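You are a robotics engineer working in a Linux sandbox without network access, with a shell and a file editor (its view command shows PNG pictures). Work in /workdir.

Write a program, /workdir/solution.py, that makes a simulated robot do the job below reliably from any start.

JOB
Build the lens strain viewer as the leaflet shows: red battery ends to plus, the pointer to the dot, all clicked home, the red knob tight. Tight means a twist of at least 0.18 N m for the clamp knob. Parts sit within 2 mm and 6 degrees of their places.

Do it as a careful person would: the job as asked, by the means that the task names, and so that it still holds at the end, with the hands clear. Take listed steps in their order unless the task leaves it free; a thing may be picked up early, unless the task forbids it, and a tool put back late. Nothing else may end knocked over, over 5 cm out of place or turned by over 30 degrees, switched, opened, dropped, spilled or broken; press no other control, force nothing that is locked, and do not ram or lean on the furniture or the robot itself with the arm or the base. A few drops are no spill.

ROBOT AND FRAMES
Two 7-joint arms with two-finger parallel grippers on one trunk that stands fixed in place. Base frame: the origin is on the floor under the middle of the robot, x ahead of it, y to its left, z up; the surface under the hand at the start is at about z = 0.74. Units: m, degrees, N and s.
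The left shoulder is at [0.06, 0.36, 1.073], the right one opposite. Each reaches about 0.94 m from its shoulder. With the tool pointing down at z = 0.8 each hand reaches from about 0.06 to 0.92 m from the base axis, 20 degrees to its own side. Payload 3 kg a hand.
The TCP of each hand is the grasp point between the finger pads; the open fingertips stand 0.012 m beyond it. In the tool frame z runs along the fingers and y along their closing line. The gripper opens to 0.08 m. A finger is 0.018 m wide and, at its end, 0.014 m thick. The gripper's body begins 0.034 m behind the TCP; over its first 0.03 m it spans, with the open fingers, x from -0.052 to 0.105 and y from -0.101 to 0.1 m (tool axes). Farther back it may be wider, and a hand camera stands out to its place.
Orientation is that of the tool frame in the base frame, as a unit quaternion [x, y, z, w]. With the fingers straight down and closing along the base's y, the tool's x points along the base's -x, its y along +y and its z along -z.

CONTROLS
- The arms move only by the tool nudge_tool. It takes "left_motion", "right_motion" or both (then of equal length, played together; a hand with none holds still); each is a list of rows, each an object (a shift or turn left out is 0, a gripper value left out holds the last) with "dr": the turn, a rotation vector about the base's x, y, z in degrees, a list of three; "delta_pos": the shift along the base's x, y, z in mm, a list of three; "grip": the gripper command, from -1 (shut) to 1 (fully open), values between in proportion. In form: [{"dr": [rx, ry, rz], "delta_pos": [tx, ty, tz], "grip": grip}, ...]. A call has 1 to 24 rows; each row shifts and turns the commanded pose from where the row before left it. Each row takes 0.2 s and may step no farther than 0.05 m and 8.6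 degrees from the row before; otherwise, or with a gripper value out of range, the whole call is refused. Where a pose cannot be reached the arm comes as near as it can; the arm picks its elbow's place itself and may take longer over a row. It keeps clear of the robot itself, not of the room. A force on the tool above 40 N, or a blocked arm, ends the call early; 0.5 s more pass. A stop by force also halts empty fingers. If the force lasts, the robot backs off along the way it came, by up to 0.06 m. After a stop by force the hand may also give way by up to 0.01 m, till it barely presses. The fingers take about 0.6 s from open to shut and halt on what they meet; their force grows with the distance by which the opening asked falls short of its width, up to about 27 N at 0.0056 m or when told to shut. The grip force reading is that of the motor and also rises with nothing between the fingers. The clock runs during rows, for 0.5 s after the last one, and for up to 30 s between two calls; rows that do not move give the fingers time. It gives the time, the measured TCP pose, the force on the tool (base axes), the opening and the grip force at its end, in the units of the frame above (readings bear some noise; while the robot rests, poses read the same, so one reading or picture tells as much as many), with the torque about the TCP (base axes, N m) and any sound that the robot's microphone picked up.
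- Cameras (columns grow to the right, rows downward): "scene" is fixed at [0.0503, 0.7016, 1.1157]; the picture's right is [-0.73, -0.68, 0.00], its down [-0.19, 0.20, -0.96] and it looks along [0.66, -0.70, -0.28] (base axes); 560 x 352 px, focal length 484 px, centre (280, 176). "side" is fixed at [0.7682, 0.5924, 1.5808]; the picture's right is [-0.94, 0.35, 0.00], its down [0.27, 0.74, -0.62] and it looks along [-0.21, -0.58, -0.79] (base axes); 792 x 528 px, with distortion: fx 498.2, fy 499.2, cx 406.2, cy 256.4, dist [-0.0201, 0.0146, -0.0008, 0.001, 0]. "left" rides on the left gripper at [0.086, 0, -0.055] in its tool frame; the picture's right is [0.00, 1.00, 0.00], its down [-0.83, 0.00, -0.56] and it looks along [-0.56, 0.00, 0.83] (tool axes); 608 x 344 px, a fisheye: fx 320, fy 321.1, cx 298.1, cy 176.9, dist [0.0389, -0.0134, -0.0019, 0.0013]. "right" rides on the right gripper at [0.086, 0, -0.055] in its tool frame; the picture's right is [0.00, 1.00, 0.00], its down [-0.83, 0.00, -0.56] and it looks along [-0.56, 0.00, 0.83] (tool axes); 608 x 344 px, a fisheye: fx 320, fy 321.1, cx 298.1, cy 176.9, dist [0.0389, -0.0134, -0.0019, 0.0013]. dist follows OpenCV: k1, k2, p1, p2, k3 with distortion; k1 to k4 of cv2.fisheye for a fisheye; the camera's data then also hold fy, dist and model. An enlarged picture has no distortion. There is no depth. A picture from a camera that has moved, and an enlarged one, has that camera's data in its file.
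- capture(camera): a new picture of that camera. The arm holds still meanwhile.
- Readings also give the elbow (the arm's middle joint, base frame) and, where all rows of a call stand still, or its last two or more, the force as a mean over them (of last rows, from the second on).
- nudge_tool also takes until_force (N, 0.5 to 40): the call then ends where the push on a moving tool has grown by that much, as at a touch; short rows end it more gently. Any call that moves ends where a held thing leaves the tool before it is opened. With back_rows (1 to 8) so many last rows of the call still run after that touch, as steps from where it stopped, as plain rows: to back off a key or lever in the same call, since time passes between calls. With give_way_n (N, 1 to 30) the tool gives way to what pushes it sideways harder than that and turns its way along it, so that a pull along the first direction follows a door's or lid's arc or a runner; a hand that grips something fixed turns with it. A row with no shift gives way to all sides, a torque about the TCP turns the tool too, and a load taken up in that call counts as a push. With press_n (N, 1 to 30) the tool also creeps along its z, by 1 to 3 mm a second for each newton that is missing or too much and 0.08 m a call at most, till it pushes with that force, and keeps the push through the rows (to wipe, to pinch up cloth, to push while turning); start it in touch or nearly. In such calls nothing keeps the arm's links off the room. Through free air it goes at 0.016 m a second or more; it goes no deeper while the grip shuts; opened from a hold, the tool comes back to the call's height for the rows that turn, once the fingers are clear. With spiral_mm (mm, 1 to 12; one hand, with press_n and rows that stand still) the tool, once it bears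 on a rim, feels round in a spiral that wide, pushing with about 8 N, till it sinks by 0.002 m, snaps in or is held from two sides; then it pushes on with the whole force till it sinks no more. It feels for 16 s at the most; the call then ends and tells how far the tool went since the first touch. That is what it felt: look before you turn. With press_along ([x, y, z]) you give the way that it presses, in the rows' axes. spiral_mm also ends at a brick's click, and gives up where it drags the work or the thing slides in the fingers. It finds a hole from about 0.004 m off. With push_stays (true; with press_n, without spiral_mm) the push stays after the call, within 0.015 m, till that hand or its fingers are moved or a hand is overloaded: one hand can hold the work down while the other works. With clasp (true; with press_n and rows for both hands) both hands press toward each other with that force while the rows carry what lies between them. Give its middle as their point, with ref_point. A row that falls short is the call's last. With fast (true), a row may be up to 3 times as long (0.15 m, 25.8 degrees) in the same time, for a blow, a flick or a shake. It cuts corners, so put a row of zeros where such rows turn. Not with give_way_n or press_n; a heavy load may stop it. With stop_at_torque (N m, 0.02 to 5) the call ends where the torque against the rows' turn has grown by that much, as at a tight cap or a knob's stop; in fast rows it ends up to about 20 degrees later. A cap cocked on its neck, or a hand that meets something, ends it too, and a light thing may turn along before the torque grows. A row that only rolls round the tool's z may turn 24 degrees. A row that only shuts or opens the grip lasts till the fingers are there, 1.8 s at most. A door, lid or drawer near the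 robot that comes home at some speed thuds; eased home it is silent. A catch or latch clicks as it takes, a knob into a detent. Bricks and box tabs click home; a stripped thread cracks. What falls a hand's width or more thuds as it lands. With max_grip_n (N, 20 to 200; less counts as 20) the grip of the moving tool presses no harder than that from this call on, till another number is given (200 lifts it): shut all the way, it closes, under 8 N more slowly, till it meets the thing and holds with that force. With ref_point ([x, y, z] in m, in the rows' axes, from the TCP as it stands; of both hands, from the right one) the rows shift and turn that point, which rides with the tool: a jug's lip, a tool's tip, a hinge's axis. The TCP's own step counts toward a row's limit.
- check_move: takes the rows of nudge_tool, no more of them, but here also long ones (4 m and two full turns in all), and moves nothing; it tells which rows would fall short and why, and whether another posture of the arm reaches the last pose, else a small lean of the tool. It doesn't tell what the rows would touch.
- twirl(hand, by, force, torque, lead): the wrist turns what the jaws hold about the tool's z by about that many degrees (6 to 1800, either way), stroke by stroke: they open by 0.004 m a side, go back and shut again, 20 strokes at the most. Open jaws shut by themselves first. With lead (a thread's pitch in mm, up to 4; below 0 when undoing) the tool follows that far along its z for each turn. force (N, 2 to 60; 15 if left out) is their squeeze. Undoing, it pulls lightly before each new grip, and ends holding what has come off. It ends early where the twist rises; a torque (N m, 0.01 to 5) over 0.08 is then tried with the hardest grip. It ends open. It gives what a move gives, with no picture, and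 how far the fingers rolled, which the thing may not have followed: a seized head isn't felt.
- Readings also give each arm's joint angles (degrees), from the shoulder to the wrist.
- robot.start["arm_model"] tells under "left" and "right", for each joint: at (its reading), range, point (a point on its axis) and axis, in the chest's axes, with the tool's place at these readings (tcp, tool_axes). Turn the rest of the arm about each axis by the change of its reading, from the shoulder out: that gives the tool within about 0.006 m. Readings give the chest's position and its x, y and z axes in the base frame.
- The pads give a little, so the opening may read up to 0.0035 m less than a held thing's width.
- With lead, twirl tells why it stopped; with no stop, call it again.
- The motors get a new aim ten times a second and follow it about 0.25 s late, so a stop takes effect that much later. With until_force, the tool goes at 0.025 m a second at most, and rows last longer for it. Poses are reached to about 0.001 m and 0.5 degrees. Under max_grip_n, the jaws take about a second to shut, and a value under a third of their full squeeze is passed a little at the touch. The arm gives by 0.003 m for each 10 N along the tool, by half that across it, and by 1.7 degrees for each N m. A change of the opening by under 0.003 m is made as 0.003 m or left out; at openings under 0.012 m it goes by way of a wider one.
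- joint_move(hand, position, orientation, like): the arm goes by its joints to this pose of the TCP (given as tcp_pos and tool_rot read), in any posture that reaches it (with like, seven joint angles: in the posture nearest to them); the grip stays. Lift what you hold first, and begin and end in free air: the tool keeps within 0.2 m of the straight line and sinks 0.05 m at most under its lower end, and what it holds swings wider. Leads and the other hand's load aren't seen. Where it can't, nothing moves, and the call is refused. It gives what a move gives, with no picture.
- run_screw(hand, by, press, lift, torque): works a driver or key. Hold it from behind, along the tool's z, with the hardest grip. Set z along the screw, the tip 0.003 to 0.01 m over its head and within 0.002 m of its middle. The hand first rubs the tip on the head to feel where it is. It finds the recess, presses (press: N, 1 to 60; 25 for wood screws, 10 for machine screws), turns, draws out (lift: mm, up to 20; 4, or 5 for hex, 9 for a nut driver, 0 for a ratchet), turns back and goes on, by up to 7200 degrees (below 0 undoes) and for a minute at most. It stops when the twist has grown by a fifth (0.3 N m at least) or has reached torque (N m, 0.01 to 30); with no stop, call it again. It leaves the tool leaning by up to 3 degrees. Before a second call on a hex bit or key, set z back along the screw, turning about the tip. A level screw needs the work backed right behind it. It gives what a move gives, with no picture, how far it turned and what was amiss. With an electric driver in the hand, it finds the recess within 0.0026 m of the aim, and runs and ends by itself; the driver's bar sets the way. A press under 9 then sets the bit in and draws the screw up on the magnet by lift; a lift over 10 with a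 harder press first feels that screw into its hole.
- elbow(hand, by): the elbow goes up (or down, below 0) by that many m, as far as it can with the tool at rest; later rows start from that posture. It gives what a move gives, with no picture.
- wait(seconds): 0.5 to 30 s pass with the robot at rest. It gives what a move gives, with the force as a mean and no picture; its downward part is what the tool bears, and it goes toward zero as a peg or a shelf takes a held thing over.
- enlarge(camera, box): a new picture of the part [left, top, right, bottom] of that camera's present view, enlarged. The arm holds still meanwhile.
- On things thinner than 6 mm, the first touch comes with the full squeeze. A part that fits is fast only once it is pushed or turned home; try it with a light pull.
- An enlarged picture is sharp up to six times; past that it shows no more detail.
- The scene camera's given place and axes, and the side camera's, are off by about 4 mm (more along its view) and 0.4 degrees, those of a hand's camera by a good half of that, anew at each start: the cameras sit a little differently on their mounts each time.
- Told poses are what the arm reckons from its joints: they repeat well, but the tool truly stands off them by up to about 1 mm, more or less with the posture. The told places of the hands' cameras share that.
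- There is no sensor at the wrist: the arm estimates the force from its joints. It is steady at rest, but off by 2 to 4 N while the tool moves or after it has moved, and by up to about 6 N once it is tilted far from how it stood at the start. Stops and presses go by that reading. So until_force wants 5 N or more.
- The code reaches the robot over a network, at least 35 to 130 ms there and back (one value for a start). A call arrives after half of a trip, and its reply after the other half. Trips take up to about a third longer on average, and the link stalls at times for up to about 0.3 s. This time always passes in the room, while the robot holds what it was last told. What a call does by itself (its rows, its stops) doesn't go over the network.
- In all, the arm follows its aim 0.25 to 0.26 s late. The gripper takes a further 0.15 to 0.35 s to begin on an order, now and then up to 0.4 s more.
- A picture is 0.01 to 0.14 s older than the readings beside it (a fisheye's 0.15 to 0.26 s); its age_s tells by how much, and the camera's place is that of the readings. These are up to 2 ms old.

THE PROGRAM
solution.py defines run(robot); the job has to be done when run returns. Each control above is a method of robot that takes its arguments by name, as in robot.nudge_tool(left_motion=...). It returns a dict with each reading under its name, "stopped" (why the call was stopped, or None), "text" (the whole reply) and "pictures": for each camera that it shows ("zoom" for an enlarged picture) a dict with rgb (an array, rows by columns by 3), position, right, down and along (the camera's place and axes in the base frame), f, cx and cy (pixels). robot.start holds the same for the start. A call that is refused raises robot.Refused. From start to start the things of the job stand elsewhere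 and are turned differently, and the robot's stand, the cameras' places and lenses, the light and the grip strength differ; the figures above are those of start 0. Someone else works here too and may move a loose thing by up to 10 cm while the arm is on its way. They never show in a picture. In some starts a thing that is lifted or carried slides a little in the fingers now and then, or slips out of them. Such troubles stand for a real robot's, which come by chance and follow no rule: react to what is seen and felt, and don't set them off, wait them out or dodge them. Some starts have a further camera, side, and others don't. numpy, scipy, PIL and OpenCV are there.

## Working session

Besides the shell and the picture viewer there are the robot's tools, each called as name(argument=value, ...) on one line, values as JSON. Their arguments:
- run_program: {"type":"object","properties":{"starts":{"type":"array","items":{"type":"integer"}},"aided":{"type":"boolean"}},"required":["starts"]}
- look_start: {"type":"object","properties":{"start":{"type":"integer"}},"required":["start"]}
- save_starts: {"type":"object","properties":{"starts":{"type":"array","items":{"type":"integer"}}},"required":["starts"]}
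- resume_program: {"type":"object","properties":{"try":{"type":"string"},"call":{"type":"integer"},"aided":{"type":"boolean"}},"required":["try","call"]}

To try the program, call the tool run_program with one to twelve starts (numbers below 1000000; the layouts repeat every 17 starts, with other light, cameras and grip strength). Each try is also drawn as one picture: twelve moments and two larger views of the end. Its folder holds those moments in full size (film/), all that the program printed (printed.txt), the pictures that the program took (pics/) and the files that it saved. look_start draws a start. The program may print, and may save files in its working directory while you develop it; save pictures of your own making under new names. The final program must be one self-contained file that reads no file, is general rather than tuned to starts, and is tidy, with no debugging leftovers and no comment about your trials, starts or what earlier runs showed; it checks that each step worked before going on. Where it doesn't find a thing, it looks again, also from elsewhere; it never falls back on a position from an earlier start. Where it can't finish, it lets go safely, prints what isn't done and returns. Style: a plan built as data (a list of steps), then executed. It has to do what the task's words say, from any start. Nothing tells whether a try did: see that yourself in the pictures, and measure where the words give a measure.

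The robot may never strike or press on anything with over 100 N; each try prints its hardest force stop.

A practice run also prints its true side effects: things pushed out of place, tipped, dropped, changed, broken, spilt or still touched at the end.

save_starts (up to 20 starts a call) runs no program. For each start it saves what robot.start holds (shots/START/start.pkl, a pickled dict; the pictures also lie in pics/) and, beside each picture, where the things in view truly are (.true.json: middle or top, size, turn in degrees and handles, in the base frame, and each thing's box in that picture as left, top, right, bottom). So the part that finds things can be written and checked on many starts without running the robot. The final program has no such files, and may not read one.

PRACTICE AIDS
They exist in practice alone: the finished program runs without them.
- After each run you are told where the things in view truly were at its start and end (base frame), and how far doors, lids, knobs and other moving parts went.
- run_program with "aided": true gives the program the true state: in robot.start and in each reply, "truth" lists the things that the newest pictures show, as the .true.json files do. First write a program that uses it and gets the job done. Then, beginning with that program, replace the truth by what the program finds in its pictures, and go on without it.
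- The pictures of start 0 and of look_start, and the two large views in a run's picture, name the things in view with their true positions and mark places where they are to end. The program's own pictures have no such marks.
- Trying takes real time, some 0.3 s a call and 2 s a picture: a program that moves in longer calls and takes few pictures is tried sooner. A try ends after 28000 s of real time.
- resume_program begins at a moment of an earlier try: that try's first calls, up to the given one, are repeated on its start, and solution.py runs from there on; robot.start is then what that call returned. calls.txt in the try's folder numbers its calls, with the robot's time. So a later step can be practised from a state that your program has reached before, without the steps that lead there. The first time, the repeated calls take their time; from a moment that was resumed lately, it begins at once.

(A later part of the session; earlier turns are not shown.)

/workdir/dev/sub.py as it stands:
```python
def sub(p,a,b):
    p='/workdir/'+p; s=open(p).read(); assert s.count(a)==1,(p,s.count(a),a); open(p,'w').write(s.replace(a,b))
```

run_program(starts=[34,47,48,36], aided=true)

```text
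start 34: the program ran to its end; ended at 515 s after 367 calls; force stops 7, the hardest at 209 N; side effects: viewer lamp is still touched; picture: runs/030_start34/film.png
truly, at the start (base frame, m): diffuser cup middle [0.573, -0.337, 0.766], turned 91.0 degrees; teal filter ring middle [0.618, -0.41, 0.757], turned 25.0 degrees; filter arm middle [0.724, 0.327, 0.771], turned -90.0 degrees; yellow filter ring middle [0.768, -0.153, 0.757], turned -171.0 degrees; eyepiece middle [0.738, -0.425, 0.762], turned 6.0 degrees; battery middle [0.496, 0.246, 0.747], turned -68.0 degrees; battery middle [0.527, 0.183, 0.759], turned -126.0 degrees; battery cover middle [0.625, 0.266, 0.761], turned 72.0 degrees; lamp module middle [0.814, -0.254, 0.751], turned -55.0 degrees; square column middle [0.719, 0.205, 0.821], turned -90.0 degrees; clamp knob middle [0.673, -0.139, 0.75], turned 157.0 degrees; dimmer knob middle [0.643, -0.341, 0.76], turned -157.0 degrees; left strain viewer parts board middle [0.649, 0.285, 0.755], turned -90.0 degrees; viewer housing middle [0.679, 0.005, 0.764], turned -90.0 degrees; right strain viewer parts board middle [0.645, -0.278, 0.75], turned -85.0 degrees
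truly, at the end (base frame, m): diffuser cup middle [0.573, -0.337, 0.766], turned 91.0 degrees; teal filter ring middle [0.618, -0.411, 0.757], turned 25.0 degrees; filter arm middle [0.724, 0.327, 0.771], turned -90.0 degrees; yellow filter ring middle [0.769, -0.152, 0.757], turned -171.0 degrees; eyepiece middle [0.738, -0.425, 0.762], turned 6.0 degrees; battery middle [0.633, -0.276, 0.778], turned -27.0 degrees; battery middle [0.685, -0.302, 0.778], turned -27.0 degrees; battery cover middle [0.659, -0.289, 0.795], turned 153.0 degrees; lamp module middle [0.454, -0.38, 1.204], turned -79.0 degrees; square column middle [0.719, 0.205, 0.821], turned -90.0 degrees; clamp knob middle [0.672, -0.139, 0.75], turned 157.0 degrees; dimmer knob middle [0.749, -0.256, 0.798], turned -22.0 degrees
battery 1: built in
battery 2: built in
cover: built in
dimmer knob: built in
lamp: the housing is not in sight
while freeing the right hand: the right arm was stopped: stopped (right hand): the force on the tool passed its limit at 70 N (the readings are from after the stop); the commanded pose is now the measured one
lamp: a hand is not free
while freeing the right hand: the right arm was stopped: stopped (right hand): the force on the tool passed its limit at 125 N (the readings are from after the stop); the commanded pose is now the measured one
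lamp: a hand is not free
while freeing the right hand: the right arm was stopped: stopped (right hand): the force on the tool passed its limit at 141 N (the readings are from after the stop); the commanded pose is now the measured one
lamp: a hand is not free
while freeing the right hand: the right arm was stopped: stopped (right hand): the force on the tool passed its limit at 209 N (the readings are from after the stop); the commanded pose is now the measured one
lamp: a hand is not free
while freeing the right hand: the right arm was stopped: stopped (right hand): the force on the tool passed its limit at 94 N (the readings are from after the stop); the commanded pose is now the measured one
lamp: a hand is not free
while freeing the right hand: the right arm was stopped: stopped (right hand): the force on the tool passed its limit at 88 N (the readings are from after the stop); the commanded pose is now the measured one
lamp: a hand is not free
while freeing the right hand: the right arm was stopped: stopped (right hand): the force on the tool passed its limit at 99 N (the readings are from after the stop); the commanded pose is now the measured one
Not done: lamp, diffuser cup, teal ring, column, filter arm, clamp knob, yellow ring, eyepiece

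start 47: the program ran to its end; ended at 598 s after 384 calls; force stops 0; side effects: none; picture: runs/030_start47/film.png
truly, at the start (base frame, m): diffuser cup middle [0.409, -0.288, 0.766], turned -69.0 degrees; teal filter ring middle [0.519, -0.318, 0.758], turned 79.0 degrees; filter arm middle [0.513, 0.372, 0.771], turned -96.0 degrees; yellow filter ring middle [0.451, -0.194, 0.761], turned 26.0 degrees; eyepiece middle [0.571, -0.148, 0.76], turned -90.0 degrees; battery middle [0.556, 0.231, 0.747], turned 86.0 degrees; battery middle [0.443, 0.247, 0.759], turned 34.0 degrees; battery cover middle [0.317, 0.283, 0.761], turned -28.0 degrees; lamp module middle [0.346, -0.16, 0.764], turned -80.0 degrees; square column middle [0.494, 0.252, 0.821], turned -96.0 degrees; clamp knob middle [0.432, -0.107, 0.759], turned 40.0 degrees; dimmer knob middle [0.405, -0.349, 0.76], turned 177.0 degrees; right strain viewer parts board middle [0.444, -0.229, 0.75], turned -80.0 degrees; left strain viewer parts board middle [0.434, 0.339, 0.755], turned -96.0 degrees; strain viewer leaflet middle [0.719, -0.006, 0.873], turned -94.0 degrees; viewer housing middle [0.479, 0.055, 0.764], turned -90.0 degrees
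truly, at the end (base frame, m): diffuser cup middle [0.409, -0.288, 0.766], turned -69.0 degrees; teal filter ring middle [0.519, -0.318, 0.758], turned 79.0 degrees; filter arm middle [0.513, 0.372, 0.771], turned -96.0 degrees; yellow filter ring middle [0.451, -0.194, 0.761], turned 26.0 degrees; eyepiece middle [0.571, -0.148, 0.76], turned -90.0 degrees; battery middle [0.442, 0.083, 0.766], turned -90.0 degrees; battery middle [0.442, 0.026, 0.766], turned -90.0 degrees; battery cover middle [0.442, 0.055, 0.783], turned -90.0 degrees; lamp module middle [0.346, -0.16, 0.764], turned -80.0 degrees; square column middle [0.494, 0.252, 0.821], turned -96.0 degrees; clamp knob middle [0.432, -0.107, 0.759], turned 40.0 degrees; dimmer knob middle [0.512, -0.011, 0.786], turned -87.0 degrees
battery 1: built in
battery 2: built in
cover: built in
dimmer knob: built in
lamp: the lamp is nowhere in sight
Not done: lamp, diffuser cup, teal ring, column, filter arm, clamp knob, yellow ring, eyepiece

start 48: the program ran to its end; ended at 1718 s after 1236 calls; force stops 0; side effects: none; picture: runs/030_start48/film.png
truly, at the start (base frame, m): diffuser cup middle [0.561, -0.241, 0.766], turned -11.0 degrees; teal filter ring middle [0.476, -0.447, 0.758], turned 124.0 degrees; filter arm middle [0.604, 0.316, 0.771], turned -84.0 degrees; yellow filter ring middle [0.549, -0.327, 0.761], turned -50.0 degrees; eyepiece middle [0.561, -0.465, 0.76], turned 66.0 degrees; battery middle [0.469, 0.17, 0.759], turned 161.0 degrees; battery middle [0.654, 0.156, 0.759], turned -174.0 degrees; battery cover middle [0.493, 0.313, 0.761], turned -49.0 degrees; lamp module middle [0.427, -0.221, 0.763], turned 146.0 degrees; square column middle [0.612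, 0.194, 0.821], turned -84.0 degrees; clamp knob middle [0.676, -0.198, 0.754], turned -86.0 degrees; dimmer knob middle [0.683, -0.278, 0.752], turned -84.0 degrees; right strain viewer parts board middle [0.547, -0.327, 0.75], turned -85.0 degrees; viewer housing middle [0.579, -0.045, 0.764], turned -90.0 degrees; left strain viewer parts board middle [0.534, 0.266, 0.755], turned -84.0 degrees; strain viewer leaflet middle [0.803, -0.011, 0.873], turned -91.0 degrees
truly, at the end (base frame, m): diffuser cup middle [0.561, -0.241, 0.766], turned -11.0 degrees; teal filter ring middle [0.476, -0.447, 0.758], turned 124.0 degrees; filter arm middle [0.604, 0.316, 0.771], turned -84.0 degrees; yellow filter ring middle [0.549, -0.327, 0.761], turned -50.0 degrees; eyepiece middle [0.561, -0.465, 0.76], turned 66.0 degrees; battery middle [0.542, -0.016, 0.766], turned -90.0 degrees; battery middle [0.542, -0.074, 0.766], turned -90.0 degrees; battery cover middle [0.542, -0.045, 0.783], turned -90.0 degrees; lamp module middle [0.427, -0.221, 0.763], turned 146.0 degrees; square column middle [0.612, 0.194, 0.821], turned -84.0 degrees; clamp knob middle [0.676, -0.198, 0.754], turned -86.0 degrees; dimmer knob middle [0.73, -0.303, 0.752], turned -45.0 degrees
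battery 1: the left arm was stopped: stopped in row 4 (left hand): the held thing left the tool; the commanded pose is now the measured one
battery 1: built in
battery 2: built in
cover: built in
dimmer knob: it does not come to lie so that it can be built in
dimmer knob: it does not come to lie so that it can be built in
dimmer knob: it does not come to lie so that it can be built in
dimmer knob: it does not come to lie so that it can be built in
dimmer knob: it does not come to lie so that it can be built in
dimmer knob: it does not come to lie so that it can be built in
dimmer knob: it does not come to lie so that it can be built in
Not done: dimmer knob, lamp, diffuser cup, teal ring, column, filter arm, clamp knob, yellow ring, eyepiece

start 36: the program ran to its end; ended at 1042 s after 551 calls; force stops 0; side effects: none; picture: runs/030_start36/film.png
truly, at the start (base frame, m): diffuser cup middle [0.484, -0.28, 0.766], turned -83.0 degrees; teal filter ring middle [0.684, -0.302, 0.758], turned 110.0 degrees; filter arm middle [0.629, 0.385, 0.771], turned -81.0 degrees; yellow filter ring middle [0.466, -0.152, 0.758], turned -170.0 degrees; eyepiece middle [0.559, -0.331, 0.766], turned -139.0 degrees; battery middle [0.468, 0.324, 0.759], turned -6.0 degrees; battery middle [0.502, 0.216, 0.759], turned 44.0 degrees; battery cover middle [0.529, 0.451, 0.761], turned 84.0 degrees; lamp module middle [0.72, -0.161, 0.763], turned -149.0 degrees; square column middle [0.642, 0.263, 0.821], turned -81.0 degrees; clamp knob middle [0.638, -0.119, 0.759], turned -112.0 degrees; dimmer knob middle [0.543, -0.123, 0.76], turned 76.0 degrees; left strain viewer parts board middle [0.561, 0.332, 0.755], turned -81.0 degrees; right strain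 viewer parts board middle [0.588, -0.221, 0.75], turned -101.0 degrees; viewer housing middle [0.629, 0.055, 0.764], turned -90.0 degrees; strain viewer leaflet middle [0.916, 0.104, 0.873], turned -72.0 degrees
truly, at the end (base frame, m): diffuser cup middle [0.66, 0.057, 0.792], turned -89.0 degrees; teal filter ring middle [0.66, 0.057, 0.804], turned 112.0 degrees; filter arm middle [0.659, 0.083, 0.87], turned -90.0 degrees; yellow filter ring middle [0.464, -0.152, 0.757], turned -171.0 degrees; eyepiece middle [0.559, -0.333, 0.766], turned -139.0 degrees; battery middle [0.592, 0.026, 0.766], turned -89.0 degrees; battery middle [0.591, 0.084, 0.766], turned -89.0 degrees; battery cover middle [0.592, 0.055, 0.783], turned 91.0 degrees; lamp module middle [0.66, 0.056, 0.791], turned 91.0 degrees; square column middle [0.659, 0.124, 0.829], turned -89.0 degrees; clamp knob middle [0.659, 0.124, 0.89], turned -112.0 degrees; dimmer knob middle [0.663, -0.01, 0.786], turned -89.0 degrees
battery 1: the left arm was stopped: stopped in row 2 (left hand): the held thing left the tool; the commanded pose is now the measured one
battery 1: built in
battery 2: built in
cover: the left arm was stopped: stopped (left hand): the held thing left the tool; the commanded pose is now the measured one
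cover: built in
dimmer knob: built in
lamp: built in
diffuser cup: built in
teal ring: built in
column: built in
filter arm: built in
clamp knob: it does not come tight
Not done: clamp knob, yellow ring, eyepiece
```

```bash
cd /workdir; grep -n "===== lamp" -A48 runs/030_start34/log.txt | cut -c1-200 | head -64
```

```text
83:[234 331] ===== lamp real 325
84-[240 338]   inspect lamp #50,51 1s at [ 814. -254.  751.] tilt 179 yaw -163 | err [-0.2  0.2 -0. ] true tilt 180 yaw -55
85-[240 338]   choose Moving right 5s price 149 play 18 tilt 42>36 goal [ 718. -296.  767.] tilt 102
86-[244 351]     fit pick #52 0.88 [ 0.3 -0.5 -0.8 -1.  -0.2 -0.1]
87-[244 351]     fit pick #52,50,51 1.00 [-0.  -0.  -0.  -0.  -0.1 -0. ]
88-[254 363]   picked gap 24.5/26.0
89-[259 372]     fit fitted #53 1.00 [-1.5 -0.   0.5  0.  -3.5  0. ]
90-[271 387]   inspect lamp #54,55 0s at [ 719. -297.  765.] tilt 90 yaw 44 | err [ 0.4 -0.2 -0.1] true tilt 90 yaw -136
91-[271 387]   choose Moving right 2s price 37 play 18 tilt 48>36 goal [ 714. -291.  753.] tilt 6
92-[276 395]     fit pick #56 0.99 [-0.   0.1 -0.6  0.5  0.5 -0.3]
93-[276 395]     fit pick #56,54,55 0.98 [-0.   0.   0.   0.2  0.2 -0. ]
94-[286 407]   picked gap 24.5/26.0
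95-[292 414]     fit fitted #57 0.97 [-0.1 -0.   0.  -0.   0.1  0. ]
96-[304 429]   inspect lamp #58,59 1s at [ 711. -295.  761.] tilt 33 yaw -120 | err [-0.2  0.4 -0.8] true tilt 32 yaw -31
97-[304 429]   choose Building right 0s price 12 play 18 tilt 27>6 goal [709.   5. 786.] tilt 0
98-[308 433]     fit pick #60 1.00 [ 0.1  0.  -0.2  0.4 -0.   0.1]
99-[308 433]     fit pick #60,58,59 1.00 [ 0.  -0.1 -0.   0.1 -0.2 -0.1]
100-[318 445]   picked gap 24.8/26.0
101-[321 450]     fit fit_housing #61 0.98 [ 0.1  0.1  0.   0.  -0.  -0.1]
102-[324 453]     fit fitted #62 1.00 [-0.1 -0.   0.5 -0.  -0.  -0. ]
103-[325 453]     fit sight_seat #63 0.97 [-0.  -0.1 -0.1  0.   0.  -0.1]
104-[327 456]   lower True height 6.0 off [0.4 0.4] [-2.7  1.7  0.4]
105-[330 466]   push False from 6.0 [712.    5.3 800.1] [4.1 3.5 1.3]
106-[334 470]     fit fitted #64 1.00 [ 0.5  0.  -0.9  0.  -3.3  0. ]
107-[335 470]     fit sight_seat #65 0.21 [-0.7 -0.4 -0.  -0.  -0.   0. ]
108-[338 472]     fit fit_housing #66 0.10 [-4.9 -0.6 -0.  -0.  -0.   1.1]
109-[350 487] ## lamp: the housing is not in sight
110-[352 492]     ! joint_move ['stopped (right hand): the force on the tool passed its limit at 70 N (the readings are from after the stop); the commanded pose is now the measured one']
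111-[352 492] ## while freeing the right hand: the right arm was stopped: stopped (right hand): the force on the tool passed its limit at 70 N (the readings are from after the stop); the commanded pos
112:[352 492] ===== lamp real 468
113-[352 492] ## lamp: a hand is not free
114-[354 495]     ! joint_move ['stopped (right hand): the force on the tool passed its limit at 125 N (the readings are from after the stop); the commanded pose is now the measured one']
115-[354 495] ## while freeing the right hand: the right arm was stopped: stopped (right hand): the force on the tool passed its limit at 125 N (the readings are from after the stop); the commanded po
116:[354 495] ===== lamp real 473
117-[354 495] ## lamp: a hand is not free
118-[356 498]     ! joint_move ['stopped (right hand): the force on the tool passed its limit at 141 N (the readings are from after the stop); the commanded pose is now the measured one']
119-[356 498] ## while freeing the right hand: the right arm was stopped: stopped (right hand): the force on the tool passed its limit at 141 N (the readings are from after the stop); the commanded po
120:[356 498] ===== lamp real 478
121-[356 498] ## lamp: a hand is not free
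122-[358 502]     ! joint_move ['stopped (right hand): the force on the tool passed its limit at 209 N (the readings are from after the stop); the commanded pose is now the measured one']
123-[358 502] ## while freeing the right hand: the right arm was stopped: stopped (right hand): the force on the tool passed its limit at 209 N (the readings are from after the stop); the commanded po
124:[358 502] ===== lamp real 483
125-[358 502] ## lamp: a hand is not free
126-[360 505]     ! joint_move ['stopped (right hand): the force on the tool passed its limit at 94 N (the readings are from after the stop); the commanded pose is now the measured one']
127-[360 505] ## while freeing the right hand: the right arm was stopped: stopped (right hand): the force on the tool passed its limit at 94 N (the readings are from after the stop); the commanded pos
128:[360 505] ===== lamp real 487
129-[360 505] ## lamp: a hand is not free
130-[362 508]     ! joint_move ['stopped (right hand): the force on the tool passed its limit at 88 N (the readings are from after the stop); the commanded pose is now the measured one']
131-[362 508] ## while freeing the right hand: the right arm was stopped: stopped (right hand): the force on the tool passed its limit at 88 N (the readings are from after the stop); the commanded pos
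132:[362 508] ===== lamp real 492
133-[362 508] ## lamp: a hand is not free
134-[364 511]     ! joint_move ['stopped (right hand): the force on the tool passed its limit at 99 N (the readings are from after the stop); the commanded pose is now the measured one']
135-[364 511] ## while freeing the right hand: the right arm was stopped: stopped (right hand): the force on the tool passed its limit at 99 N (the readings are from after the stop); the commanded pos
136-[364 511] ## Not done: lamp, diffuser cup, teal ring, column, filter arm, clamp knob, yellow ring, eyepiece
```

View /workdir/runs/030_start34/film.png

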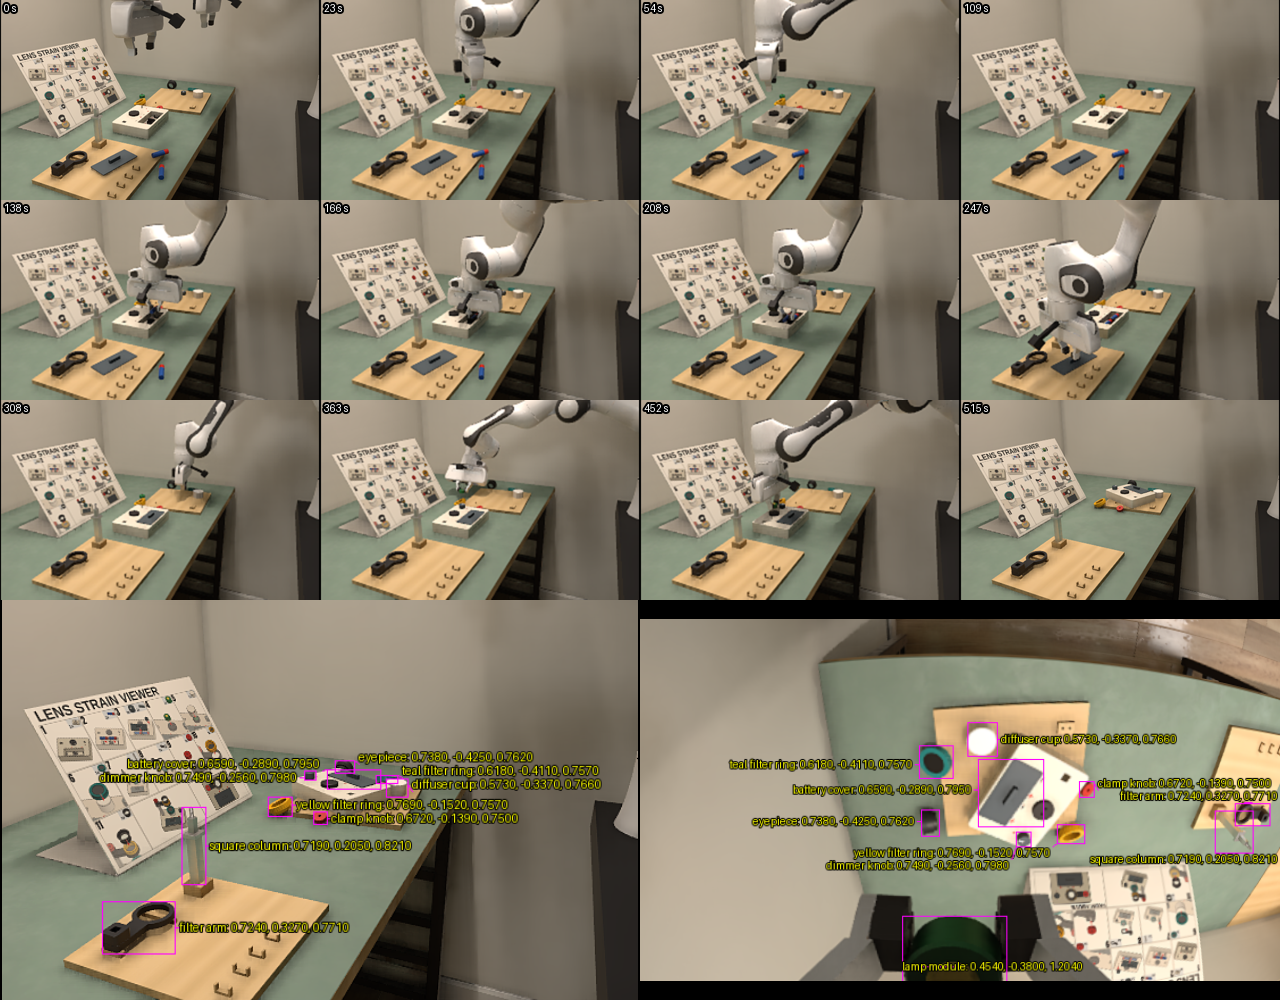

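```bash
cd /workdir && wc -l src/*.py && ls runs | tail -20
```

```text
  254 src/a_geom.py
   68 src/b_models.py
   33 src/c_hand.py
  198 src/d_vision.py
   70 src/e_kinds.py
  244 src/f_find.py
  215 src/g_arm.py
   89 src/h_room.py
  157 src/i_grip.py
  182 src/j_scout.py
  288 src/k_build.py
   37 src/l_plan.py
 1835 total
014_start13
015_start15
016_start15
017_start15
018_start15
019_start15
020_start15
021_start15
022_start15
023_start15
024_start15
025_start15
026_start15
027_start15
028_start15
029_start15
030_start34
030_start36
030_start47
030_start48
```

```bash
cd /workdir && cat src/k_build.py src/l_plan.py
```

```text
# ---------------------------------------------------------------- handling the parts

class Builder(Scout):
    """Carries out the steps of the plan."""

    def __init__(self, robot):
        super().__init__(robot)
        self.fast = set()

    def seat(self, step):
        return self.room.place("housing") @ step.seat

    def build(self, step):
        """Does a step, and starts it again after a trouble; tells whether it is done."""
        for _ in range(7):
            try:
                if self.room.area is None:
                    self.survey()
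                arm, hold = self.fetch(step)
                self.insert(arm, step, inverse(self.seat(step)) @ hold.goal)
                return True
            except Trouble as trouble:
                print(f"{step.part}: {trouble}")
                self.free_hands()
                if isinstance(trouble, Lost):
                    break
        return False

    def free_hands(self):
        """Lifts the hands clear and sets down what they hold."""
        for arm in self.arms:
            try:
                if arm.load and not arm.holds:
                    self.last_seen[arm.load.name], arm.load = arm.tool[:3, 3], None
                if arm not in self.parked:
                    arm.aim = arm.tool
                    arm.feel(35 * Z, 15, 5)
                if arm.load:
                    errand = Moving(self.room, arm, arm.load.name, arm.tool[:3, 3])
                    goal = errand.goal(inverse(arm.load.T), arm.load.width, -1)[1]
                    if goal is None:
                        raise Trouble("there is no free spot")
                    self.set_down(arm, goal)
            except Trouble as trouble:
                print(f"while freeing the {arm.side} hand: {trouble}")

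    # ---- taking a part

    def fetch(self, step):
        """Takes a part with a grip that can build it in. Where it lies badly, it is first set down better."""
        for moves in range(5):
            if any(arm.load for arm in self.arms):
                raise Trouble("a hand is not free")
            views = self.locate(step.part)
            errand, hold = self.choose(step, moves)
            self.pick(errand.arm, errand.name, hold, views)
            if isinstance(errand, Building):
                return errand.arm, hold
            self.set_down(errand.arm, hold.goal)
        raise Trouble("it does not come to lie so that it can be built in")

    def choose(self, step, moves):
        """The errand to do next with a part, and the hold for it."""
        room, name, seat = self.room, step.part, self.seat(step)
        leans = (0, 0) if step.finish == "screw" else (24 if moves < 3 else 48, 48)
        for margin, arm in product((1, -1), self.arms_for(room.middle(name))):
            for errand in (Building(room, arm, name, seat, leans[0]), Moving(room, arm, name, room.middle(name)),
                           Building(room, arm, name, seat, leans[1])):
                hold = choose_hold(room, name, errand, margin)
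                if hold:
                    return errand, hold
        raise Lost("no hand can get at it")

    def pick(self, arm, name, hold, views):
        room = self.room
        shape, T = room.things[name]
        way = way_in(T @ hold.grip)
        arm.open_to(hold.opening)
        self.go(arm, shift(*-40 * way) @ T @ hold.grip)
        view = arm.look(room.middle(name), shape.reach + 12)
        check, match = (fit(shape, T, each, (1.5, 0.8, 0.4), (2, 2, 2, 3, 3, 3), others=room.bodies(name))
                        for each in ([view], [view, *views]))
        if check.share < 0.45:
            raise Trouble("it is no longer where it was")
        tool = match.T @ hold.grip
        arm.move([shift(*-22 * way) @ tool], 10)
        arm.trim(shift(*-22 * way) @ tool, 0.4)
        if arm.feel(22 * way, 8, 3):
            if (tool[:3, 3] - arm.tool[:3, 3]) @ way > 3:
                arm.feel(-40 * way, 15, 5)
                self.survey()
                raise Trouble("the hand met something on its way down")
            arm.slide(-0.8 * way)
        arm.open_to(0)
        arm.rest()
        if not -4.5 < arm.gap - hold.width < 2:
            arm.open_to(hold.opening)
            raise Trouble("the fingers did not close on it as planned")
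        del room.things[name]
        arm.load = Load(name, shape, inverse(hold.grip), hold.width)
        if arm.feel(25 * Z, 14, 4):
            self.let_go(arm)
            raise Trouble("it does not come free")

    def sight_load(self, arm):
        """Measures how the part lies in the fingers; tells whether that worked."""
        load, kind = arm.load, kind_of(arm.load.name)
        view = arm.look(apply(arm.tool @ load.T, load.shape.middle), load.shape.reach + 10)

        def fitted(start):
            return fit(load.shape, start, [view], (2.5, 1.5, 0.8, 0.4), (2, 0.4, 2, 0.7, 5, 1), riding=[view.tool],
                       others=self.room.bodies())

        match = fitted(load.T)
        if match.share < 0.75:
            slips = [shift(x, 0, z + 6) @ turn(Y, a) @ shift(z=-6)
                     for x, z, a in product((-5, 0, 5), (-3, 0, 4, 8), (-24, -12, 0, 12, 24))]
            match = max([match] + [fitted(slip @ load.T) for slip in slips], key=lambda m: m.surplus)
        if match.share < 0.55:
            return False
        T = keyed([view], kind, view.tool @ match.T, []) if kind.shape is DIMMER else None
        arm.load = load._replace(T=match.T if T is None else inverse(view.tool) @ T)
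        return True

    def let_go(self, arm):
        """Opens the fingers as far as there is space, records the part and lifts the hand off it."""
        load, tool = arm.load, arm.tool
        opening = next((load.width + play for play in (16, 12, 8) if self.room.hand_space(tool, load.width + play) > 1),
                       load.width + 5)
        arm.load = None
        arm.open_to(opening)
        arm.rest(3)
        self.room.things[load.name] = (load.shape, tool @ load.T)
        arm.aim = arm.tool
        arm.feel(32 * Z, 12, 5)

    def set_down(self, arm, goal):
        self.go(arm, shift(z=22) @ goal @ inverse(arm.load.T))
        self.sight_load(arm)
        tool = shift(z=22) @ goal @ inverse(arm.load.T)
        if self.room.hand_space(shift(z=-21) @ tool, arm.gap) > 0:
            arm.move([tool], 5)
        if arm.feel(-34 * Z, 6):
            arm.slide(0.5 * Z)
        self.let_go(arm)

    # ---- building it in

    def insert(self, arm, step, spin):
        """Puts the held part into its seat, turned by `spin` about its own z."""
        self.approach(arm, step, spin)
        keyed_part = step.finish == "click" and kind_of(step.part).round and step.seat[2, 2] > 0.9
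        for attempt, twisted in enumerate((0, 0, 9, -9, 18, -18) if keyed_part else (0, 0, 0, 0)):
            goal = self.sight_seat(arm, step, spin) @ turn(Z, twisted)
            clicks = self.link.clicks
            if self.lower(arm, step, goal, feeling=attempt > 0):
                done = {"click": self.click_in, "rest": self.rest_in, "screw": self.screw_on}[step.finish]
                if done(arm, step, goal, clicks, attempt):
                    return self.confirm(arm, step, spin, goal)
            arm.aim = arm.tool
            arm.feel((step.entry + 6 - self.height(arm, goal)) * Z, 15, 3)
        raise Trouble("it does not go into its seat")

    def approach(self, arm, step, spin):
        """Brings the part high over its seat and makes sure of the housing from there."""
        for _ in range(3):
            self.go(arm, shift(z=step.entry + 60) @ self.seat(step) @ spin @ inverse(arm.load.T))
            view = arm.look(self.room.place("housing")[:3, 3], 125)
            if self.fit_housing([view], [(arm.load.shape, view.tool @ arm.load.T)]):
                return
            self.seek_housing(arm)
        raise Trouble("the housing does not show under the hand")

    def sight_seat(self, arm, step, spin):
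        """Holds the part just over its seat, looks at both, and gives the pose at which the part is to end."""
        room = self.room
        for _ in range(3):
            goal, before = self.seat(step) @ spin, arm.load.T
            tool = goal @ inverse(before)
            if room.hand_space(tool, arm.gap) < -1 or room.posture(arm, tool) is None \
                    or (step.finish == "screw" and angle(tool[:3, 2], -Z) > 3):
                raise Trouble("the hand can't bring it home with this grip")
            height = next(h for h in np.arange(step.entry + 12, 200, 3) if room.load_space(arm, shift(z=h) @ tool) > 10)
            if arm.follow([shift(z=height) @ tool], 8, until_force=10):
                raise Trouble("something is in the way over its seat")
            arm.rest(1)
            if not self.sight_load(arm):
                raise Trouble("it does not show well in the fingers")
            distance, turned = apart(before, arm.load.T)
            if distance > 5 or turned > 6:
                continue
            view = arm.look(goal[:3, 3], 90)
            shape, T = room.things[step.on]
            match = fit(shape, T, [view], (2.5, 1.5, 0.8, 0.4), (2, 2, 0.5, 0.02, 0.02, 1),
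                        others=[*room.bodies(step.on), (arm.load.shape, view.tool @ arm.load.T)])
            if match.share > 0.5:
                return match.T @ inverse(T) @ goal
            self.approach(arm, step, spin)
        raise Trouble(f"the {step.on} does not show well under it")

    @staticmethod
    def height(arm, goal):
        """How far the held part is above its goal."""
        return (arm.tool @ arm.load.T)[2, 3] - goal[2, 3]

    def lower(self, arm, step, goal, feeling):
        """Lowers the part till it touches; tells whether its seat has taken it."""
        above = shift(z=step.entry + 2.5) @ goal @ inverse(arm.load.T)
        if arm.follow([above], 3, until_force=8):
            return False
        arm.trim(above, free=Z)
        arm.feel(-(step.entry + 4) * Z)
        if feeling and self.height(arm, goal) > step.bite:
            arm.nudge([{"delta_pos": [0, 0, 0]}] * 4, press_n=9, spiral_mm=3, press_along=[0, 0, -1])
            arm.aim = arm.tool
        return self.height(arm, goal) <= step.bite

    def push(self, arm, depth, enough):
        """Pushes down, harder in turn, on something that has this far to go; tells whether it was enough."""
        level = arm.tool[2, 3] - depth
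        for force in (16, 32):
            if not enough():
                arm.feel(-(max(arm.tool[2, 3] - level, 0) + 0.35 * force + 1.5) * Z, force, 0.8)
                if arm.aim[2, 3] < arm.tool[2, 3] - 1:
                    arm.follow([shift(z=arm.tool[2, 3] - arm.aim[2, 3]) @ arm.aim], 3)
        return enough()

    def click_in(self, arm, step, goal, clicks, attempt):
        def clicked():
            return self.link.clicks > clicks

        if not self.push(arm, self.height(arm, goal), clicked):
            if attempt == 0 or not self.sight_load(arm) or self.height(arm, goal) > step.bite - 0.7:
                return False
        self.let_go(arm)
        if not clicked():
            shape, T = self.room.things[step.part]
            top = np.r_[self.room.middle(step.part)[:2], apply(T, shape.points)[:, 2].max()]
            arm.open_to(0)
            arm.move([frame(top + 30 * Z, -Z, arm.tool[:3, 0])], 10)
            arm.feel(-24 * Z)
            self.push(arm, T[2, 3] - goal[2, 3], clicked)
            arm.feel(32 * Z, 12, 5)
            if not clicked():
                raise Trouble("it does not click home")
        self.fast.add(step.part)
        return True

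    def rest_in(self, arm, step, goal, clicks, attempt):
        if not self.push(arm, self.height(arm, goal), lambda: self.height(arm, goal) < 1.2):
            return False
        self.let_go(arm)
        return True

    def screw_on(self, arm, step, goal, clicks, attempt):
        load, arm.load = arm.load, None
        self.fast.add(step.part)
        self.room.things[step.part] = (load.shape, goal)
        tight = False
        for _ in range(8):
            reply = self.link.call("twirl", hand=arm.side, by=900, force=15, torque=KNOB_TORQUE, lead=THREAD_PITCH)
            arm.aim = arm.tool
            tight = "torque asked" in str(reply["stopped"]) and reply["fingers rolled"] < 30
            if tight:
                break
        arm.feel(32 * Z, 12, 5)
        if not tight:
            raise Lost("it does not come tight")
        return True

    def confirm(self, arm, step, spin, goal):
        """Makes sure by pictures that the part sits where it should, and records it as built in."""
        room, shape = self.room, kind_of(step.part).shape

        def sits(views, goal):
            match = fit(shape, goal, views, (2.5, 1.5, 0.8, 0.4), (2, 2, 2, 3, 3, 3), others=room.bodies(step.part))
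            return match.share > 0.5 and apart(match.T, goal)[0] < 2.5 and angle(match.T[:3, 2], goal[:3, 2]) < 5

        point = apply(goal, shape.middle)
        if not sits([arm.look(point, shape.reach + 15)], goal):
            views = list(self.look_round(arm, point, 200, 110, 2, step.part))
            self.fit_housing(views)
            if not sits(views, self.seat(step) @ spin):
                raise (Lost if step.part in self.fast else Trouble)("it does not sit in its seat")
        room.things[step.part] = (shape, self.seat(step) @ spin)
        room.built.append(step.part)


# ---------------------------------------------------------------- the plan, in the leaflet's order

KNOB_TORQUE = 0.27  # N m, with a margin over the 0.18 asked for, since the wrist's reading is rough
THREAD_PITCH = 1.0

# seat: the part's pose in the housing's frame. on: the thing that takes it. entry: how far over the seat the two
# begin to fit closely. bite: from how far over the seat the part is surely guided. finish: how it goes home.
Step = namedtuple("Step", "part seat on entry bite finish")
PLAN = [
    Step("battery 1", frame((-37, -28.5, -12.5), -Y), "housing", 19.5, 7.5, "click"),
    Step("battery 2", frame((-37, 28.5, -12.5), -Y), "housing", 19.5, 7.5, "click"),
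    Step("cover", shift(-37, 0, -3.3) @ turn(Z, 90), "housing", 3.3, 2.4, "click"),
    Step("dimmer knob", shift(33, -66, -0.3) @ turn(Z, 180), "housing", 9, 6, "click"),
    Step("lamp", shift(31, 0, 7.6), "housing", 7.8, 6.7, "click"),
    Step("diffuser cup", shift(31), "housing", 7.7, 5, "rest"),
    Step("teal ring", shift(31, 0, 19), "diffuser cup", 9, 6, "rest"),
    Step("column", shift(31, 68, -16.4), "housing", 16.4, 12, "click"),
    Step("filter arm", shift(31, 68, 79.8) @ turn(Z, -90), "column", 23, 18, "rest"),
    Step("clamp knob", shift(31, 68, 103.8), "column", 15, 10, "screw"),
    Step("yellow ring", shift(31, 0, 81.8), "filter arm", 8, 5, "rest"),
    Step("eyepiece", shift(31, 0, 93.8), "yellow ring", 7, 4, "rest"),
]


def run(robot):
    builder = Builder(robot)
    for number, step in enumerate(PLAN):
        if not builder.build(step):
            print("Not done:", ", ".join(left.part for left in PLAN[number:]))
            break
        print(f"{step.part}: built in")
    try:
        builder.park()
    except Trouble as trouble:
        print(f"The hands are not back at rest: {trouble}")
```

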